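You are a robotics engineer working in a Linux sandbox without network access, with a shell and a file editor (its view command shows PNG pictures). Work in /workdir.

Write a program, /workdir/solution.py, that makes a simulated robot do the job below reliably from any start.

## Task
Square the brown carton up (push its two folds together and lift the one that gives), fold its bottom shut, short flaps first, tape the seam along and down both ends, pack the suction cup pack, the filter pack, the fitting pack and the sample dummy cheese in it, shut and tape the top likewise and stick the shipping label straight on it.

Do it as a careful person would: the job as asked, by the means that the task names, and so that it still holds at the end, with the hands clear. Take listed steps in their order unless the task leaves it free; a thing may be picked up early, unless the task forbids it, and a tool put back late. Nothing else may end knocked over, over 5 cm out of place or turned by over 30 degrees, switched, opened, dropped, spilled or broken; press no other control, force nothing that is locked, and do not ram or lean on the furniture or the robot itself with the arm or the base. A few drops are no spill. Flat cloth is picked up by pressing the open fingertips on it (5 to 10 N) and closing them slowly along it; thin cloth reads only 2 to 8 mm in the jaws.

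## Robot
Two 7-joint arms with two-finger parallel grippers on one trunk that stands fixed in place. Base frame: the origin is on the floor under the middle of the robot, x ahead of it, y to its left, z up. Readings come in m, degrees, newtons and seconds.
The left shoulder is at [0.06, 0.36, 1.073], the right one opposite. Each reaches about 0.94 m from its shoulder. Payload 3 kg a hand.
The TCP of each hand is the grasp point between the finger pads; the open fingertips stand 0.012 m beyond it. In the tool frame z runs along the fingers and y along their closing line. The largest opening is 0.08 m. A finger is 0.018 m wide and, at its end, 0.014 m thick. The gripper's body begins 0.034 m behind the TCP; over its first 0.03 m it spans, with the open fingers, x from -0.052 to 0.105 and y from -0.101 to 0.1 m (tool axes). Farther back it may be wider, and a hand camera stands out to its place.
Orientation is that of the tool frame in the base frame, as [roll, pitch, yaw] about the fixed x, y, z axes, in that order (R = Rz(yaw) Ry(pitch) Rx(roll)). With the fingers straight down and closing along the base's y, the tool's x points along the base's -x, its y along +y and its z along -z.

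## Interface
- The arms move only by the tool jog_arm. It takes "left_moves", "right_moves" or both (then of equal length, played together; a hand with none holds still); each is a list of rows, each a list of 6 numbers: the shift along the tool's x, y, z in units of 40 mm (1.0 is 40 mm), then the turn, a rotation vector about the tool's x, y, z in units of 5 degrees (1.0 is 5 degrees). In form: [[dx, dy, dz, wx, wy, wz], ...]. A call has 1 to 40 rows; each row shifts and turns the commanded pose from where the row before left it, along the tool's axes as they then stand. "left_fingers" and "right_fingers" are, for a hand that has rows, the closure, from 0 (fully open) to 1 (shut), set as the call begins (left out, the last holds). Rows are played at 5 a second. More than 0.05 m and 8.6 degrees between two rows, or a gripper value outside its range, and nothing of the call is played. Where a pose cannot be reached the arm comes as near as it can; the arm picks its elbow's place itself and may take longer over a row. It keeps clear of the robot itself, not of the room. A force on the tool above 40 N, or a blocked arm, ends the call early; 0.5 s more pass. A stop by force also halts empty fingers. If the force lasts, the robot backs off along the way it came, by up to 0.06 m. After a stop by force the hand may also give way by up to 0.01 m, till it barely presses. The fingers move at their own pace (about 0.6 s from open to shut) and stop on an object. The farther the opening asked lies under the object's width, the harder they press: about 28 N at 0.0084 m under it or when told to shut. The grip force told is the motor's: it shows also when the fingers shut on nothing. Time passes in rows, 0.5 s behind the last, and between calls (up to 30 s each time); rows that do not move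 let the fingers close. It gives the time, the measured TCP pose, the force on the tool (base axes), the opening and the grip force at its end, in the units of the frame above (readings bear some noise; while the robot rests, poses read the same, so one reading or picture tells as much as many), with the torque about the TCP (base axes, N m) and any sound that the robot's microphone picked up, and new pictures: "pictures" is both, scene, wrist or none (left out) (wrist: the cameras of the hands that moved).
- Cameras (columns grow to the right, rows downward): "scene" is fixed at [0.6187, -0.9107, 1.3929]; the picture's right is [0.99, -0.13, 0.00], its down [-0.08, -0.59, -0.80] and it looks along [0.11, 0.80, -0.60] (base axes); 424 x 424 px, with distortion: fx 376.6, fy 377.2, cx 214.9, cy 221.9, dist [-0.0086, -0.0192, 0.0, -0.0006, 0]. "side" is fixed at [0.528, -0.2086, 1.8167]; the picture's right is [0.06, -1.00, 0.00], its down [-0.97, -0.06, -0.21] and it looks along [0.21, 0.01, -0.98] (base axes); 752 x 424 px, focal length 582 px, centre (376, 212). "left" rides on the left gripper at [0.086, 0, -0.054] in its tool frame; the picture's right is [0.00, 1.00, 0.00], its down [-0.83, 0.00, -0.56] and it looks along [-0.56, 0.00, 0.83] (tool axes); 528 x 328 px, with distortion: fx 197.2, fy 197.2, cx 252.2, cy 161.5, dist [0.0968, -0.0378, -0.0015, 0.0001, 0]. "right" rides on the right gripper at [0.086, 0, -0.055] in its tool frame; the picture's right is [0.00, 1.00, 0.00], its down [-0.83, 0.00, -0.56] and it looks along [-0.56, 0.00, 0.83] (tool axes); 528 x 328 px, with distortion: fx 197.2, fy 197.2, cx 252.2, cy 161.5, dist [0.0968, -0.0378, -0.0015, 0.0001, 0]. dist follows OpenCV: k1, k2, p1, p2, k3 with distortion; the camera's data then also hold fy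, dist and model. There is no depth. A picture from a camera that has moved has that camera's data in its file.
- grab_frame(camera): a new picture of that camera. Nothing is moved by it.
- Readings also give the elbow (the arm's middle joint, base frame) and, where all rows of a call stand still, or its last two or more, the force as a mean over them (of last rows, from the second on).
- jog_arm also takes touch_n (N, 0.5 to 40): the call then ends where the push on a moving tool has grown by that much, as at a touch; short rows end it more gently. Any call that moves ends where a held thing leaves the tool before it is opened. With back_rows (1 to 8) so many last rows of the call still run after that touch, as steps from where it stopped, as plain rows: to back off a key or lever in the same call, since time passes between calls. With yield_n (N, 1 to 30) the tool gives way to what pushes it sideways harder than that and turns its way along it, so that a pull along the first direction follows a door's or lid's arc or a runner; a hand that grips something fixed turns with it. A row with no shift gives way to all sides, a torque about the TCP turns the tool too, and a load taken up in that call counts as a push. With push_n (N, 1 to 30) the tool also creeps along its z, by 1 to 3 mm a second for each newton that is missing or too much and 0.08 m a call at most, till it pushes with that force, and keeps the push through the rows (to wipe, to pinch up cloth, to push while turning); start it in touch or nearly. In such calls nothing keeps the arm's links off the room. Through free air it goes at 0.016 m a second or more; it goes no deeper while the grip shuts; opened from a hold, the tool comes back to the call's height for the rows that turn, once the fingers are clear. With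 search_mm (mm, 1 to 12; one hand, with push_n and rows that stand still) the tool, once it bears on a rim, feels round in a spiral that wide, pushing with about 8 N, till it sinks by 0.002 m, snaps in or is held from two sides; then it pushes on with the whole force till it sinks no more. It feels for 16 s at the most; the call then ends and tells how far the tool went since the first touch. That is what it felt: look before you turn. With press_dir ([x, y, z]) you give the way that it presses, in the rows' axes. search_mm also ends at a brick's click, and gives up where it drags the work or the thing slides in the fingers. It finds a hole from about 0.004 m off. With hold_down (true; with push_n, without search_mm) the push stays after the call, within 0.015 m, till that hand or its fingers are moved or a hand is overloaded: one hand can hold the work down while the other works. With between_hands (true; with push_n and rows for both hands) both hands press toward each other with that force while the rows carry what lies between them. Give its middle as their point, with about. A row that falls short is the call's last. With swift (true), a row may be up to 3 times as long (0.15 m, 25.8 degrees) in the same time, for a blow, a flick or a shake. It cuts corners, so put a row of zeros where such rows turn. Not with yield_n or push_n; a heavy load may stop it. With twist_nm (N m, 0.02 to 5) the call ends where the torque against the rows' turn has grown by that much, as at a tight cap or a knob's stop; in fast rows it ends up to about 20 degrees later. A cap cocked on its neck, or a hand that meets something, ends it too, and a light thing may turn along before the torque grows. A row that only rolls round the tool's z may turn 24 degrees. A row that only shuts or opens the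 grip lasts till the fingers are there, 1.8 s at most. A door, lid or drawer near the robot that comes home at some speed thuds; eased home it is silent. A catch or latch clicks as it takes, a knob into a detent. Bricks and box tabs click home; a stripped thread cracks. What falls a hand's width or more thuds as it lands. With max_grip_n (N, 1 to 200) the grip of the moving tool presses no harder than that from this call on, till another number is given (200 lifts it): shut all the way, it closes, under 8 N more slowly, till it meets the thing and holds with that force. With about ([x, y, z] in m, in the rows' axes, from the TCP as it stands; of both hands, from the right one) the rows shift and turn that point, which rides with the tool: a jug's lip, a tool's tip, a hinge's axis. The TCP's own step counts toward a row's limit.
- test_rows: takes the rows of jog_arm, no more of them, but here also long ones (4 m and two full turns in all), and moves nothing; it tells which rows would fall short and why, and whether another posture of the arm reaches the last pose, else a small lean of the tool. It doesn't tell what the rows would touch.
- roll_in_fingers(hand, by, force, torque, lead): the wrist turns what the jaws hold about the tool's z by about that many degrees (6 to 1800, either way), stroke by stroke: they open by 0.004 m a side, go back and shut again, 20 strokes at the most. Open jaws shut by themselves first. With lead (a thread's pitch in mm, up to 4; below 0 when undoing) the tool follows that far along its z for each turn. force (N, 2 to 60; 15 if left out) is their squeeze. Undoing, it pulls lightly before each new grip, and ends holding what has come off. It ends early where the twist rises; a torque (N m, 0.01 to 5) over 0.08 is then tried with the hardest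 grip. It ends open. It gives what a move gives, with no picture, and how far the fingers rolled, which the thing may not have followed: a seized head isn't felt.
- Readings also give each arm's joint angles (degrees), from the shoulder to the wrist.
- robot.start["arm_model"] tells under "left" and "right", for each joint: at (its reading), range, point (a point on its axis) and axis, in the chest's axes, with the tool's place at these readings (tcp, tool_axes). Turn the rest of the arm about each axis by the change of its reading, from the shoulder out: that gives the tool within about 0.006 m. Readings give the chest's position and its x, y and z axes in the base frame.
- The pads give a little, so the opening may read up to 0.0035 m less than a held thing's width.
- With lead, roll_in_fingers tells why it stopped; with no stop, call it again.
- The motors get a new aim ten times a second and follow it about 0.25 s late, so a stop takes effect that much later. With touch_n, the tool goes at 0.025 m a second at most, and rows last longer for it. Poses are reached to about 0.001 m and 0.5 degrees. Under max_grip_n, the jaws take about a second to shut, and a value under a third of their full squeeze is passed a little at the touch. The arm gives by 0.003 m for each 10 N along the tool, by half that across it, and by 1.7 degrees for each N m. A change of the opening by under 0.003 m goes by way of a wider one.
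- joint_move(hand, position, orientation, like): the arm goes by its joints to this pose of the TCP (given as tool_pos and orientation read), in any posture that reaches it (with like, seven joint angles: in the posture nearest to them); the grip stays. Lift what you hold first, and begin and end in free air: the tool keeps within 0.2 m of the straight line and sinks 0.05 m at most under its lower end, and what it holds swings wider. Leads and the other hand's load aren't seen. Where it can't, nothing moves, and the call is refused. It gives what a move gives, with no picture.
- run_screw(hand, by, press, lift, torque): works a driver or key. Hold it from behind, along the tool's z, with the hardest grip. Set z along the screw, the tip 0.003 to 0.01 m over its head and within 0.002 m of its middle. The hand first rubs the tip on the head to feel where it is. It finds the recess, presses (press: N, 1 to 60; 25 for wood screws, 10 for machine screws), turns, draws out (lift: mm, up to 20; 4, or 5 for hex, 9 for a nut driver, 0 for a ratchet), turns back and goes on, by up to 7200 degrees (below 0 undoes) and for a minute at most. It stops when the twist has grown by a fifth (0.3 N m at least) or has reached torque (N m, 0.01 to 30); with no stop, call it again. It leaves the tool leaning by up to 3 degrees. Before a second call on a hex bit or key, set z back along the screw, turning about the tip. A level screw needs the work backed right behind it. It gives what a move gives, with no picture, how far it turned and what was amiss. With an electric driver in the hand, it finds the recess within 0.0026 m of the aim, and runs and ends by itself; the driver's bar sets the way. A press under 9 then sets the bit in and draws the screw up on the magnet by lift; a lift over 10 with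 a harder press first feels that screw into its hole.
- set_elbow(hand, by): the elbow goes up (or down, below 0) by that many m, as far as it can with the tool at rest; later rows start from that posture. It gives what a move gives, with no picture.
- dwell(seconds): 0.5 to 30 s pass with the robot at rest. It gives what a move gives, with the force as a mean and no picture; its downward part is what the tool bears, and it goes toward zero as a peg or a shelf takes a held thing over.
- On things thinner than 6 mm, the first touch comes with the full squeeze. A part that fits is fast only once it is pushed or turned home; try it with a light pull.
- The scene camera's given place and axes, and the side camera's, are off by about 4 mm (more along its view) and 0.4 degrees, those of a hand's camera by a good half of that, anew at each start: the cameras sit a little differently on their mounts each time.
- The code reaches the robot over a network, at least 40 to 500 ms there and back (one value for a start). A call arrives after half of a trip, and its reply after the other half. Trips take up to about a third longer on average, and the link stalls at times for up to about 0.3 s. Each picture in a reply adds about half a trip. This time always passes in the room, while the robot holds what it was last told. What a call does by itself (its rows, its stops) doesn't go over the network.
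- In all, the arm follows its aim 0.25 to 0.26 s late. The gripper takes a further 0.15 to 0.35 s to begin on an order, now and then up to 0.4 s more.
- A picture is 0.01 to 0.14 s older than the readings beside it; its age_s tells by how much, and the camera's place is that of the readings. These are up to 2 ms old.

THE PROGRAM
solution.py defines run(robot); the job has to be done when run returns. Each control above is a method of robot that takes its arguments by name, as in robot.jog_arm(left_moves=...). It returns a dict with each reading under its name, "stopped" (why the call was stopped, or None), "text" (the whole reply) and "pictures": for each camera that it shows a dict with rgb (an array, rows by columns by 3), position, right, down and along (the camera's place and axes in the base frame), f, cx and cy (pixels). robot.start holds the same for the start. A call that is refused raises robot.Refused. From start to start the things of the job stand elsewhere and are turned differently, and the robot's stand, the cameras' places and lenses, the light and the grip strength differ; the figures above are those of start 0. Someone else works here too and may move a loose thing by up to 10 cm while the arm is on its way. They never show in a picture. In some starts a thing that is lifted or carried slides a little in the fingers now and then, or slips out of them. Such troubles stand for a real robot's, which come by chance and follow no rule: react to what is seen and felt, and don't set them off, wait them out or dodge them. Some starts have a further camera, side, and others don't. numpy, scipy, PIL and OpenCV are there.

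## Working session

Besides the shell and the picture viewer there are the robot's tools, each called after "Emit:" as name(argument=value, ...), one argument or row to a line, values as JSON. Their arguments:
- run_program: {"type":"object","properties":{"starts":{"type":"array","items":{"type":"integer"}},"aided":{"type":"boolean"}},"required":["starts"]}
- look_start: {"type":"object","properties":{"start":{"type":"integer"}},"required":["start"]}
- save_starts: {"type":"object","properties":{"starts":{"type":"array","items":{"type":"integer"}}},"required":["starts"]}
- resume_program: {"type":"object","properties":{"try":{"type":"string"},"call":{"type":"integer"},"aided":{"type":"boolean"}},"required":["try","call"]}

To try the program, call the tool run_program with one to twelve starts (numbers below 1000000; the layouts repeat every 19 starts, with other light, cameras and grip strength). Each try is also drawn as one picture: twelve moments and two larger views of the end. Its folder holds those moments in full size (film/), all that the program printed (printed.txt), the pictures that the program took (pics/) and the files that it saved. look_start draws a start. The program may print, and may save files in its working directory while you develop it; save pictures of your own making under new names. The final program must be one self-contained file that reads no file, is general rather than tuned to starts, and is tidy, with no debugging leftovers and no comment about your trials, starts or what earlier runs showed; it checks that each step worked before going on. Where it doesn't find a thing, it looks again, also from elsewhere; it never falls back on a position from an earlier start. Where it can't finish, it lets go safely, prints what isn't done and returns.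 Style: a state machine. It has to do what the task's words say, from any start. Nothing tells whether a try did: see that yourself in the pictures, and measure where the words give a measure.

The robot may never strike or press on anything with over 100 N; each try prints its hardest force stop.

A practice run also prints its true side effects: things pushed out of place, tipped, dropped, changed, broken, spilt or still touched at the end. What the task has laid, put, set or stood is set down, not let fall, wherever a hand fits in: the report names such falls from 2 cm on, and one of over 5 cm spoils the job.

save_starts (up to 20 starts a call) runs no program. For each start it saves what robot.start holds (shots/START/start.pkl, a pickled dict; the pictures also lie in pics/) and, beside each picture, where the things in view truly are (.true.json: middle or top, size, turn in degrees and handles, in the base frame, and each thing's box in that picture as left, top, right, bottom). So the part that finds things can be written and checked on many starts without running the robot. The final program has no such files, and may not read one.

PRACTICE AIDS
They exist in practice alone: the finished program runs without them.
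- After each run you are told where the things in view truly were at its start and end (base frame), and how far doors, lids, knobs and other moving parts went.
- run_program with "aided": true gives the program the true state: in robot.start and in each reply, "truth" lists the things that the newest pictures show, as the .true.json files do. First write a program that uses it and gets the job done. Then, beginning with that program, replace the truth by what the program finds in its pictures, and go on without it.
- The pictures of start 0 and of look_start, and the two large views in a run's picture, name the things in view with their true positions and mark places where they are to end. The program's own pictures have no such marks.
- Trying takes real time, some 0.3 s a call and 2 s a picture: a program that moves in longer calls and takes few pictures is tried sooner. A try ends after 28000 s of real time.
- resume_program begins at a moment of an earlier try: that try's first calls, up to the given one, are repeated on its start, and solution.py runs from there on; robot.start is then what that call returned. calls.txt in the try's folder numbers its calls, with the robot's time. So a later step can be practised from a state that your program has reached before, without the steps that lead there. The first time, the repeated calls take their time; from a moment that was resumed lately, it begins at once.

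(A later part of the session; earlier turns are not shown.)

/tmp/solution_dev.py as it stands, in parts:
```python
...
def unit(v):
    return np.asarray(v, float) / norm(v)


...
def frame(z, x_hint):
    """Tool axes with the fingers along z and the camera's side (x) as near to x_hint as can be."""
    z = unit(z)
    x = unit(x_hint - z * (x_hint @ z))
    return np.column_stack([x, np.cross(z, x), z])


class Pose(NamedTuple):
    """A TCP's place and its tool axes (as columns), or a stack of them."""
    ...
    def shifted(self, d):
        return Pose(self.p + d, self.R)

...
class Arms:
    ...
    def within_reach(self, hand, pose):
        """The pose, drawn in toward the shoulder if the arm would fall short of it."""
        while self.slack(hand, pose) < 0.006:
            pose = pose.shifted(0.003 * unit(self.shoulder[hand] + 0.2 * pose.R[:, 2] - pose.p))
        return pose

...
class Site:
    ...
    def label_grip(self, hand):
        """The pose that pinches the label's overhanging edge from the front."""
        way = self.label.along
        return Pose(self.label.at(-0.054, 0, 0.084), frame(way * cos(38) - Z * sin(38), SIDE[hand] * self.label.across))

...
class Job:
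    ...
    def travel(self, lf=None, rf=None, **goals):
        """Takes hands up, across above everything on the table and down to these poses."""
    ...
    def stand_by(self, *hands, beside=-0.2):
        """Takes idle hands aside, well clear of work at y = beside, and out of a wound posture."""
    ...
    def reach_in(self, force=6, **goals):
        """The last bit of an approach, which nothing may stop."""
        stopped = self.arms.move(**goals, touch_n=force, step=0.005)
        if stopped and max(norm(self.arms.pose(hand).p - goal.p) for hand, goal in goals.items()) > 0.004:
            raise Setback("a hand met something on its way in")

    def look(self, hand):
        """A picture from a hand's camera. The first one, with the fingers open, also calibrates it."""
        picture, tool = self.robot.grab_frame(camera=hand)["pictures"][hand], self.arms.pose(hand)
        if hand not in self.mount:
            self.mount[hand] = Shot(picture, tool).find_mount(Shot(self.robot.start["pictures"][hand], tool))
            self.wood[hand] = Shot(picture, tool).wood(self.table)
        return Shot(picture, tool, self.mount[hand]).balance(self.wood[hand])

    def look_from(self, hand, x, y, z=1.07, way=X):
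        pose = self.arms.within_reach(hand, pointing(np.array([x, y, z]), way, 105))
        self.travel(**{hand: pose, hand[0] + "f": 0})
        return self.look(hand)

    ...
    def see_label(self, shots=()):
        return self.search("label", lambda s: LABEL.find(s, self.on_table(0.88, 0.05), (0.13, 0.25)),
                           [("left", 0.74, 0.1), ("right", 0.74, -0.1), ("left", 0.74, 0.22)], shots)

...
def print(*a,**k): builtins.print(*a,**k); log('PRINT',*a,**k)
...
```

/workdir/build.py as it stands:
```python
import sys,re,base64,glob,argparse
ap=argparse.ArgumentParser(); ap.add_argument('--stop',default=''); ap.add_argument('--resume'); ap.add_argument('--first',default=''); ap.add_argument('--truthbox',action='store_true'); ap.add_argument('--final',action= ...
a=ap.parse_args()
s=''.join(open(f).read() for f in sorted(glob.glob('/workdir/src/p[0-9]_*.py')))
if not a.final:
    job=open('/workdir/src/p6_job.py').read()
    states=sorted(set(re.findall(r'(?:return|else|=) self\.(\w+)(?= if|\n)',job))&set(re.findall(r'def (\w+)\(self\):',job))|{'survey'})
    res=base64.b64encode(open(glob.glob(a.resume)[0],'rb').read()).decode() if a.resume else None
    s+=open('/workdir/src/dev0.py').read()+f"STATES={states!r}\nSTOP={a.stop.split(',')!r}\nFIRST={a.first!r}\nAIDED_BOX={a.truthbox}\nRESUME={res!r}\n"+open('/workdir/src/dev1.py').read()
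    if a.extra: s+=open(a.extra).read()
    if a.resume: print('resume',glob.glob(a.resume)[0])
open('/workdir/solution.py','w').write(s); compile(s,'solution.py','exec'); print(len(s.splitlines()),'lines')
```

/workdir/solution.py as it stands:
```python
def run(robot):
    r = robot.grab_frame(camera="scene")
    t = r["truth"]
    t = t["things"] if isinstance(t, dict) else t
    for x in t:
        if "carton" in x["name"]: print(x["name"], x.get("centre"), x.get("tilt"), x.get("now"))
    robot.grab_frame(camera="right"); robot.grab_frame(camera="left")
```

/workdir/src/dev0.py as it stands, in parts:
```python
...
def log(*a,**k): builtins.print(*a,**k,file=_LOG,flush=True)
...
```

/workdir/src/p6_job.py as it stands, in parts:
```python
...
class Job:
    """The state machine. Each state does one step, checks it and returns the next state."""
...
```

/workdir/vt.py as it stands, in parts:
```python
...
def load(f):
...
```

```bash
cd /workdir; cp /tmp/solution_dev.py solution.py; cat src/p4_box.py; grep -n -A22 "def label_grip" src/p5_plan.py; grep -n -A24 "def label_plan" src/p5_plan.py; for f in runs/058_start*/log.txt runs/055_start*/log.txt; do echo $(echo $f | cut -c6-17) $(grep -m1 -A12 "STATE take_label" $f | grep -m1 "find ship" | cut -c27-) '|' $(grep -B1 -m2 -E "take_label:[0-9]+ " $f | grep -oE "[LR]\[[^]]*\] F\[[^]]*\] w\S+ g\S+" | tr '\n' ' '); done
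```

```text
# ---------------------------------------------------------------- finding the standing carton

class Edge(NamedTuple):
    """A pair of level edges of the carton: along its seam or not, how far off its middle, and above its rim."""
    lengthwise: bool
    offset: float
    height: float

    def points(self, yaw, skew):
        along, across = heading(yaw)[:2], heading(yaw + 90 + skew)[:2]
        run, aside = (0.098 * along, across) if self.lengthwise else (0.068 * across, along)
        return np.vstack([np.linspace(-1, 1, 15)[:, None] * run + side * self.offset * aside for side in (1, -1)])

    def contrast(self, shot, grid, yaw, skew):
        """How much each point of a level grid, raised to this edge's height, looks like such an edge."""
        view = cv2.GaussianBlur(np.log(shot.sample(shot.colour, grid + self.height * Z) + 8), (0, 0), 0.9)
        normal = heading(yaw + 90 if self.lengthwise else yaw + skew)
        slope = sum(cv2.Sobel(view, cv2.CV_32F, *order) * float(part) for order, part in zip(((1, 0), (0, 1)), normal))
        slope = np.sqrt(np.mean(slope ** 2, axis=2)) / 8
        seen = cv2.erode(shot.sample(shot.seen, grid + self.height * Z), np.ones((7, 7), np.uint8))
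        return slope / (slope + 0.03) * seen


# What shows of the carton from above, by the state of the flaps that are uppermost.
RIM_EDGES = (Edge(True, 0.0775, 0.001), Edge(False, 0.107, 0.0))
OUTLINES = {"up": (Edge(True, 0.0765, 0.076), Edge(False, 0.1065, 0.072)),
            "spread": (Edge(True, 0.075, 0.0), Edge(False, 0.1065, 0.072)),
            "folding": RIM_EDGES, "ajar": (*RIM_EDGES, Edge(True, 0.0235, 0.0545)),
            "shut": (*RIM_EDGES, Edge(True, 0.0, 0.002)), "taped": RIM_EDGES}


def find_box(shot, box, skew, flaps, reach):
    """The carton within reach of where it was, and by how much it is out of square; the place holds the score."""
    edges, half = OUTLINES[flaps], round(0.17 + reach, 3)
    grid = level_grid(box.p, (half, half), 0.001)
    maps = [edge.contrast(shot, grid, box.yaw, skew) for edge in edges]
    best = 0.0, np.zeros(2), box.yaw, skew
    for span, step, turns, turn, blur in ((reach, 0.004, 3 + int(40 * reach), 2.5, 3.0), (0.005, 0.001, 3, 0.8, 1.8),
                                          (0.0012, 0.0004, 3, 0.25, 1.5)):
        blurred = [cv2.GaussianBlur(image, (0, 0), blur) for image in maps]
        shifts = level_grid((*best[1], 0), (span, span), step).reshape(-1, 3)[:, :2]
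        doubt = 0.08 * np.linalg.norm(shifts, axis=1) / reach
        steps, found = turn * np.arange(-turns, turns + 1), []
        for yaw in best[2] + steps:
            for shear in best[3] + 1.6 * steps if flaps == "up" else [skew]:
                cells = [(1000 * (shifts[:, None] + edge.points(yaw, shear) + half)).astype(np.float32) for edge in edges]
                score = np.mean([cv2.remap(image, cell, None, cv2.INTER_LINEAR).mean(axis=1)
                                 for image, cell in zip(blurred, cells)], axis=0)
                i = np.argmax(score - doubt)
                found.append((score[i] - doubt[i], shifts[i], yaw, shear, score[i]))
        best = max(found, key=lambda option: option[0])
    _, shift, yaw, shear, score = best
    return Place(box.p + (*shift, 0), float(yaw), float(score)), float(shear)


def tape_contrast(shot, box, stations):
    """How much deeper than the card beside it the seam's colour is at each of these places (along, up)."""
    rgb = shot.sample(shot.colour, [[box.at(a, b, h) for b in np.linspace(-0.05, 0.05, 21)] for a, h in stations]) + 4
    depth = np.log(rgb[..., 0] / rgb[..., 2])
    return depth[:, 8:13].mean(axis=1) - depth[:, [0, 1, 2, -3, -2, -1]].mean(axis=1)
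338:    def label_grip(self, hand):
339-        """The pose that pinches the label's overhanging edge from the front."""
340-        way = self.label.along
341-        return Pose(self.label.at(-0.054, 0, 0.084), frame(way * cos(38) - Z * sin(38), SIDE[hand] * self.label.across))
342-
343-    def label_plan(self, box, spare):
344-        """The hand that fetches the label, and where the shut carton must stand so that both hands get at it."""
345-        for shift in np.arange(0, 0.34, 0.02):
346-            moved = Place(box.p + shift * Y, box.yaw)
347-            solid = block(moved, (-0.11, 0.11), (-0.08, 0.08), box.p[2] + 0.003)
348-            for hand in HANDS:
349-                pose, presser = self.label_grip(hand), OTHER[hand]
350-                way = stack([pose, pose.shifted(-0.04 * self.label.along), pose.up(0.06)])
351-                if (self.arms.slack(hand, way).min() > 0.003 and solid.gap(hand_points(way, 0.04)).min() > 0.008
352-                        and self.arms.slack(presser, on_label(moved, presser, 0.042, 0.025)) > spare):
353-                    return hand, moved
354-        raise Setback("no hand can get at the label")
343:    def label_plan(self, box, spare):
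344-        """The hand that fetches the label, and where the shut carton must stand so that both hands get at it."""
345-        for shift in np.arange(0, 0.34, 0.02):
346-            moved = Place(box.p + shift * Y, box.yaw)
347-            solid = block(moved, (-0.11, 0.11), (-0.08, 0.08), box.p[2] + 0.003)
348-            for hand in HANDS:
349-                pose, presser = self.label_grip(hand), OTHER[hand]
350-                way = stack([pose, pose.shifted(-0.04 * self.label.along), pose.up(0.06)])
351-                if (self.arms.slack(hand, way).min() > 0.003 and solid.gap(hand_points(way, 0.04)).min() > 0.008
352-                        and self.arms.slack(presser, on_label(moved, presser, 0.042, 0.025)) > spare):
353-                    return hand, moved
354-        raise Setback("no hand can get at the label")
058_start103 0.852 0.049 yaw -8 score 0.82 | L[0.798 0.056 0.823] F[-1.7 -1.1 -0.8] w0.0394 g0 L[0.801 0.056 0.837] F[-4.5 3.9 17.8] w0.0006 g44 L[0.760 0.061 0.893] F[0.0 -0.1 0.0] w0.0000 g44
058_start104 0.908 0.152 yaw -24 score 0.81 | L[0.859 0.176 0.823] F[0.2 -0.1 0.4] w0.0401 g0 L[0.858 0.174 0.834] F[-9.3 0.5 14.3] w0.0016 g28 L[0.825 0.190 0.895] F[-0.2 -0.3 0.4] w0.0005 g28
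058_start105 NE | R[0.879 -0.138 0.822] F[-1.3 -0.1 -0.6] w0.0399 g0 R[0.879 -0.138 0.832] F[-7.7 -2.7 11.6] w0.0020 g39 R[0.849 -0.162 0.893] F[-0.8 0.2 -0.5] w0.0005 g39
058_start106 0.890 0.095 yaw -3 score 0.61 | L[0.839 0.095 0.824] F[0.4 0.2 0.0] w0.0396 g0 L[0.835 0.098 0.829] F[-7.2 2.4 8.8] w0.0034 g21 L[0.796 0.099 0.893] F[0.3 0.5 0.0] w0.0002 g22
058_start107 0.869 -0.027 yaw -5 score 0.74 | L[0.815 -0.022 0.823] F[-0.2 -0.8 -1.0] w0.0396 g0 L[0.815 -0.022 0.836] F[-8.0 5.7 18.0] w0.0006 g44 L[0.776 -0.018 0.894] F[0.8 -0.1 0.1] w0.0000 g43
058_start108 0.900 0.205 yaw 17 score 0.79 | L[0.849 0.189 0.823] F[0.0 0.4 0.3] w0.0400 g0 L[0.850 0.188 0.837] F[-3.2 0.1 17.1] w0.0005 g44 L[0.811 0.176 0.894] F[-0.4 -0.1 0.5] w0.0000 g44
058_start109 0.917 0.072 yaw -9 score 0.80 | L[0.863 0.082 0.823] F[-0.1 0.7 0.1] w0.0401 g0 L[0.864 0.079 0.834] F[-7.0 5.0 13.8] w0.0019 g27 L[0.825 0.086 0.894] F[-0.8 0.0 0.3] w0.0008 g26
058_start110 0.902 0.055 yaw -15 score 0.72 | L[0.850 0.069 0.821] F[-0.1 0.5 -0.1] w0.0398 g0 L[0.852 0.069 0.838] F[0.8 -1.5 5.4] w0.0004 g37
058_start111 0.871 0.127 yaw -11 score 0.84 | L[0.820 0.139 0.825] F[-0.1 -0.5 -0.1] w0.0398 g0 L[0.819 0.137 0.837] F[-3.0 3.0 18.8] w0.0005 g42 L[0.779 0.144 0.894] F[0.5 0.2 0.1] w0.0003 g42
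058_start112 |
058_start113 0.870 0.065 yaw 0 score 0.86 | L[0.815 0.064 0.824] F[-0.1 0.0 -0.5] w0.0402 g0 L[0.815 0.065 0.832] F[-10.9 2.0 12.8] w0.0026 g31 L[0.777 0.065 0.893] F[-0.2 0.0 0.5] w0.0004 g31
058_start114 |
055_start100 0.826 0.050 yaw 25 score 0.82 | L[0.777 0.027 0.823] F[-0.4 1.0 0.0] w0.0402 g0 L[0.776 0.025 0.834] F[-9.5 3.2 16.1] w0.0013 g45 L[0.741 0.009 0.894] F[-1.0 0.3 0.4] w0.0002 g45
055_start101 0.825 -0.053 yaw -5 score 0.72 | L[0.770 -0.048 0.826] F[0.0 0.5 0.1] w0.0402 g0 L[0.769 -0.049 0.834] F[-9.8 5.6 16.7] w0.0013 g42 L[0.731 -0.043 0.894] F[0.6 -0.8 -0.2] w0.0004 g42
055_start102 0.894 0.159 yaw -24 score 0.74 | L[0.845 0.182 0.823] F[-0.4 -0.2 0.0] w0.0398 g0 L[0.843 0.181 0.832] F[-9.1 3.5 10.8] w0.0026 g26 L[0.808 0.197 0.893] F[0.0 -0.8 -0.1] w0.0001 g26
055_start91/ 0.903 0.055 yaw -16 score 0.83 | L[0.852 0.070 0.826] F[1.2 -0.1 0.3] w0.0399 g0 L[0.851 0.070 0.831] F[-6.7 3.6 12.4] w0.0033 g22 L[0.813 0.080 0.893] F[0.4 -0.6 0.3] w0.0002 g22
055_start92/ 0.871 0.128 yaw -11 score 0.76 | L[0.819 0.138 0.822] F[0.3 -0.9 -0.7] w0.0397 g0 L[0.817 0.138 0.832] F[-7.8 2.0 13.0] w0.0029 g24 L[0.780 0.144 0.893] F[0.0 -0.2 -0.3] w0.0004 g24
055_start93/ |
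055_start94/ 0.870 0.064 yaw 0 score 0.81 | L[0.820 0.064 0.825] F[-0.3 -0.9 0.5] w0.0399 g0 L[0.816 0.065 0.836] F[-7.2 4.9 18.3] w0.0009 g43 L[0.775 0.065 0.894] F[0.0 0.1 0.4] w0.0004 g43
055_start95/ 0.874 0.016 yaw 1 score 0.67 | L[0.819 0.015 0.825] F[0.2 -0.2 0.3] w0.0397 g0 L[0.819 0.013 0.830] F[-7.4 1.5 9.3] w0.0030 g23 L[0.781 0.013 0.894] F[0.7 -0.7 0.3] w0.0002 g23
055_start96/ 0.898 0.050 yaw 32 score 0.79 | L[0.851 0.022 0.824] F[0.8 0.0 0.0] w0.0395 g0 L[0.852 0.019 0.833] F[-2.4 -2.5 13.3] w0.0015 g38 L[0.818 0.001 0.893] F[-0.2 -0.1 0.3] w0.0000 g38
055_start97/ 0.870 0.115 yaw 0 score 0.84 | L[0.814 0.115 0.823] F[-0.4 0.6 1.3] w0.0396 g0 L[0.815 0.114 0.831] F[-8.8 1.8 11.6] w0.0030 g24 L[0.778 0.115 0.893] F[1.3 -0.6 -0.6] w0.0004 g24
055_start98/ 0.868 0.069 yaw 1 score 0.81 | L[0.814 0.069 0.824] F[-0.3 -0.3 -0.2] w0.0395 g0 L[0.814 0.066 0.837] F[-7.6 2.0 19.7] w0.0001 g43 L[0.774 0.067 0.894] F[-0.6 0.1 0.1] w0.0002 g43
055_start99/ 0.921 0.114 yaw 0 score 0.84 | L[0.866 0.114 0.824] F[0.7 0.5 0.6] w0.0397 g0 L[0.867 0.112 0.833] F[-6.9 1.1 13.5] w0.0021 g28 L[0.828 0.113 0.893] F[0.8 0.1 -0.1] w0.0001 g28
```

```bash
cd /workdir; python3 - <<'E'
import json,glob
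for f in sorted(glob.glob('shots/0/pics/*.true.json'))+sorted(glob.glob('shots/0/*.true.json')):
    t=json.load(open(f)); t=t['things'] if isinstance(t,dict) else t
    for x in t:
        if 'label' in x['name']: print(f,x)
E
cat > /tmp/lb.py <<'E'

def _probe(self):
    arms,site=self.arms,self.site
    site.label = self.see_label([self.look_from('left', site.label.p[0] - 0.06, site.label.p[1], self.table + 0.22)])
    L=site.label
    grip=site.label_grip('left'); way=L.along
    self.travel(left=grip.shifted(-0.035*way),lf=0.5)
    self.reach_in(left=grip,force=4)
    # right camera from the right side, level
    z=unit(L.across*cos(50)-Z*sin(50))
    view=Pose(L.at(-0.05,-0.17,0.10),frame(z,Z))
    self.travel(right=arms.within_reach('right',view),rf=0)
    self.look('right'); self.look('left')
    for c in (0.6,0.7,0.8,0.9,1.0):
        arms.go('left',[grip]*4,c); self.look('right')
    self.look('left')
    return None
_probe.__name__='take_label'
Job.take_label=_probe
E
python3 build.py --resume 'runs/058_start110/state_345*' --extra /tmp/lb.py; python3 - <<'E'
import pickle,cv2,numpy as np
p=pickle.load(open('/workdir/runs/058_start110/shot_348_left.pkl','rb')); im=cv2.imdecode(p['rgb'],1)[:,:,::-1]
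cv2.imwrite('/workdir/v/b.png',cv2.resize(im[::-1,::-1],None,fx=2.5,fy=2.5,interpolation=cv2.INTER_CUBIC))
E
```

```text
shots/0/pics/000_left.true.json {'name': 'shipping label', 'centre': [0.872, 0.017, 0.815], 'size': [0.076, 0.114, 0.0], 'yaw': -88.0, 'tilt': 0, 'foot_top_z': [0.814, 0.816], 'box': [162, 250, 198, 282]}
shots/0/pics/000_right.true.json {'name': 'shipping label', 'centre': [0.872, 0.017, 0.815], 'size': [0.076, 0.114, 0.0], 'yaw': -88.0, 'tilt': 0, 'foot_top_z': [0.814, 0.816], 'box': [377, 264, 434, 294]}
shots/0/pics/000_scene.true.json {'name': 'shipping label', 'centre': [0.872, 0.017, 0.815], 'size': [0.076, 0.114, 0.0], 'yaw': -88.0, 'tilt': 0, 'foot_top_z': [0.814, 0.816], 'box': [235, 178, 278, 195]}
shots/0/pics/000_side.true.json {'name': 'shipping label', 'centre': [0.872, 0.017, 0.815], 'size': [0.076, 0.114, 0.0], 'yaw': -88.0, 'tilt': 0, 'foot_top_z': [0.814, 0.816], 'box': [242, 106, 288, 168]}
resume runs/058_start110/state_345_take_label_top.pkl
2335 lines
```

View /workdir/v/b.png

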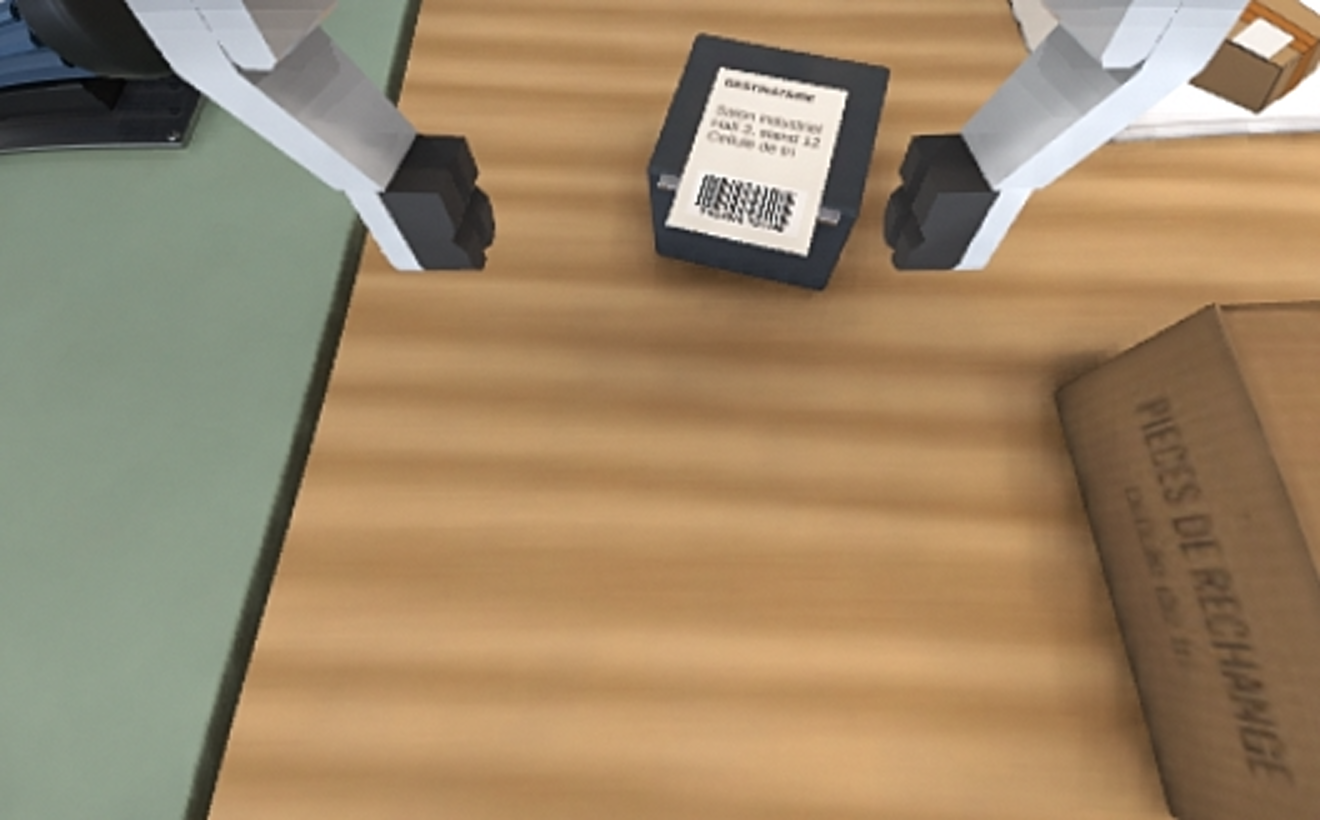

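```bash
cd /workdir; cat > /tmp/lb.py <<'E'

def _probe(self):
    arms,site=self.arms,self.site
    self.cruise=self.table+0.24
    site.label = self.see_label([self.look_from('left', site.label.p[0] - 0.06, site.label.p[1], self.table + 0.22)])
    L=site.label; way=L.along
    da,dz=[(0,0.008),(-0.003,0.008),(-0.006,0.006),(0,0.012)][int(abs(L.p[0])*1e5)%4]
    grip=site.label_grip('left').shifted(da*way+dz*Z)
    log('OFFSET',da,dz,grip.p)
    self.stand_by('right',beside=L.p[1])
    self.travel(left=grip.shifted(-0.035*way),lf=0.5)
    self.reach_in(left=grip,force=4)
    z=unit(L.across*cos(55)-Z*sin(55))
    view=Pose(L.at(-0.05,-0.2,0.10),frame(z,-L.across))
    try: self.travel(right=arms.within_reach('right',view),rf=0)
    except Setback as e: log('view',e)
    self.look('right')
    arms.go('left',[grip]*6,1); self.look('right')
    arms.go('left', grip.shifted(0.07 * Z - 0.04 * way), step=0.006); self.look('right'); self.look('left')
    return None
_probe.__name__='clear_room'
Job.clear_room=_probe
E
python3 build.py --extra /tmp/lb.py
```

```text
2338 lines
```

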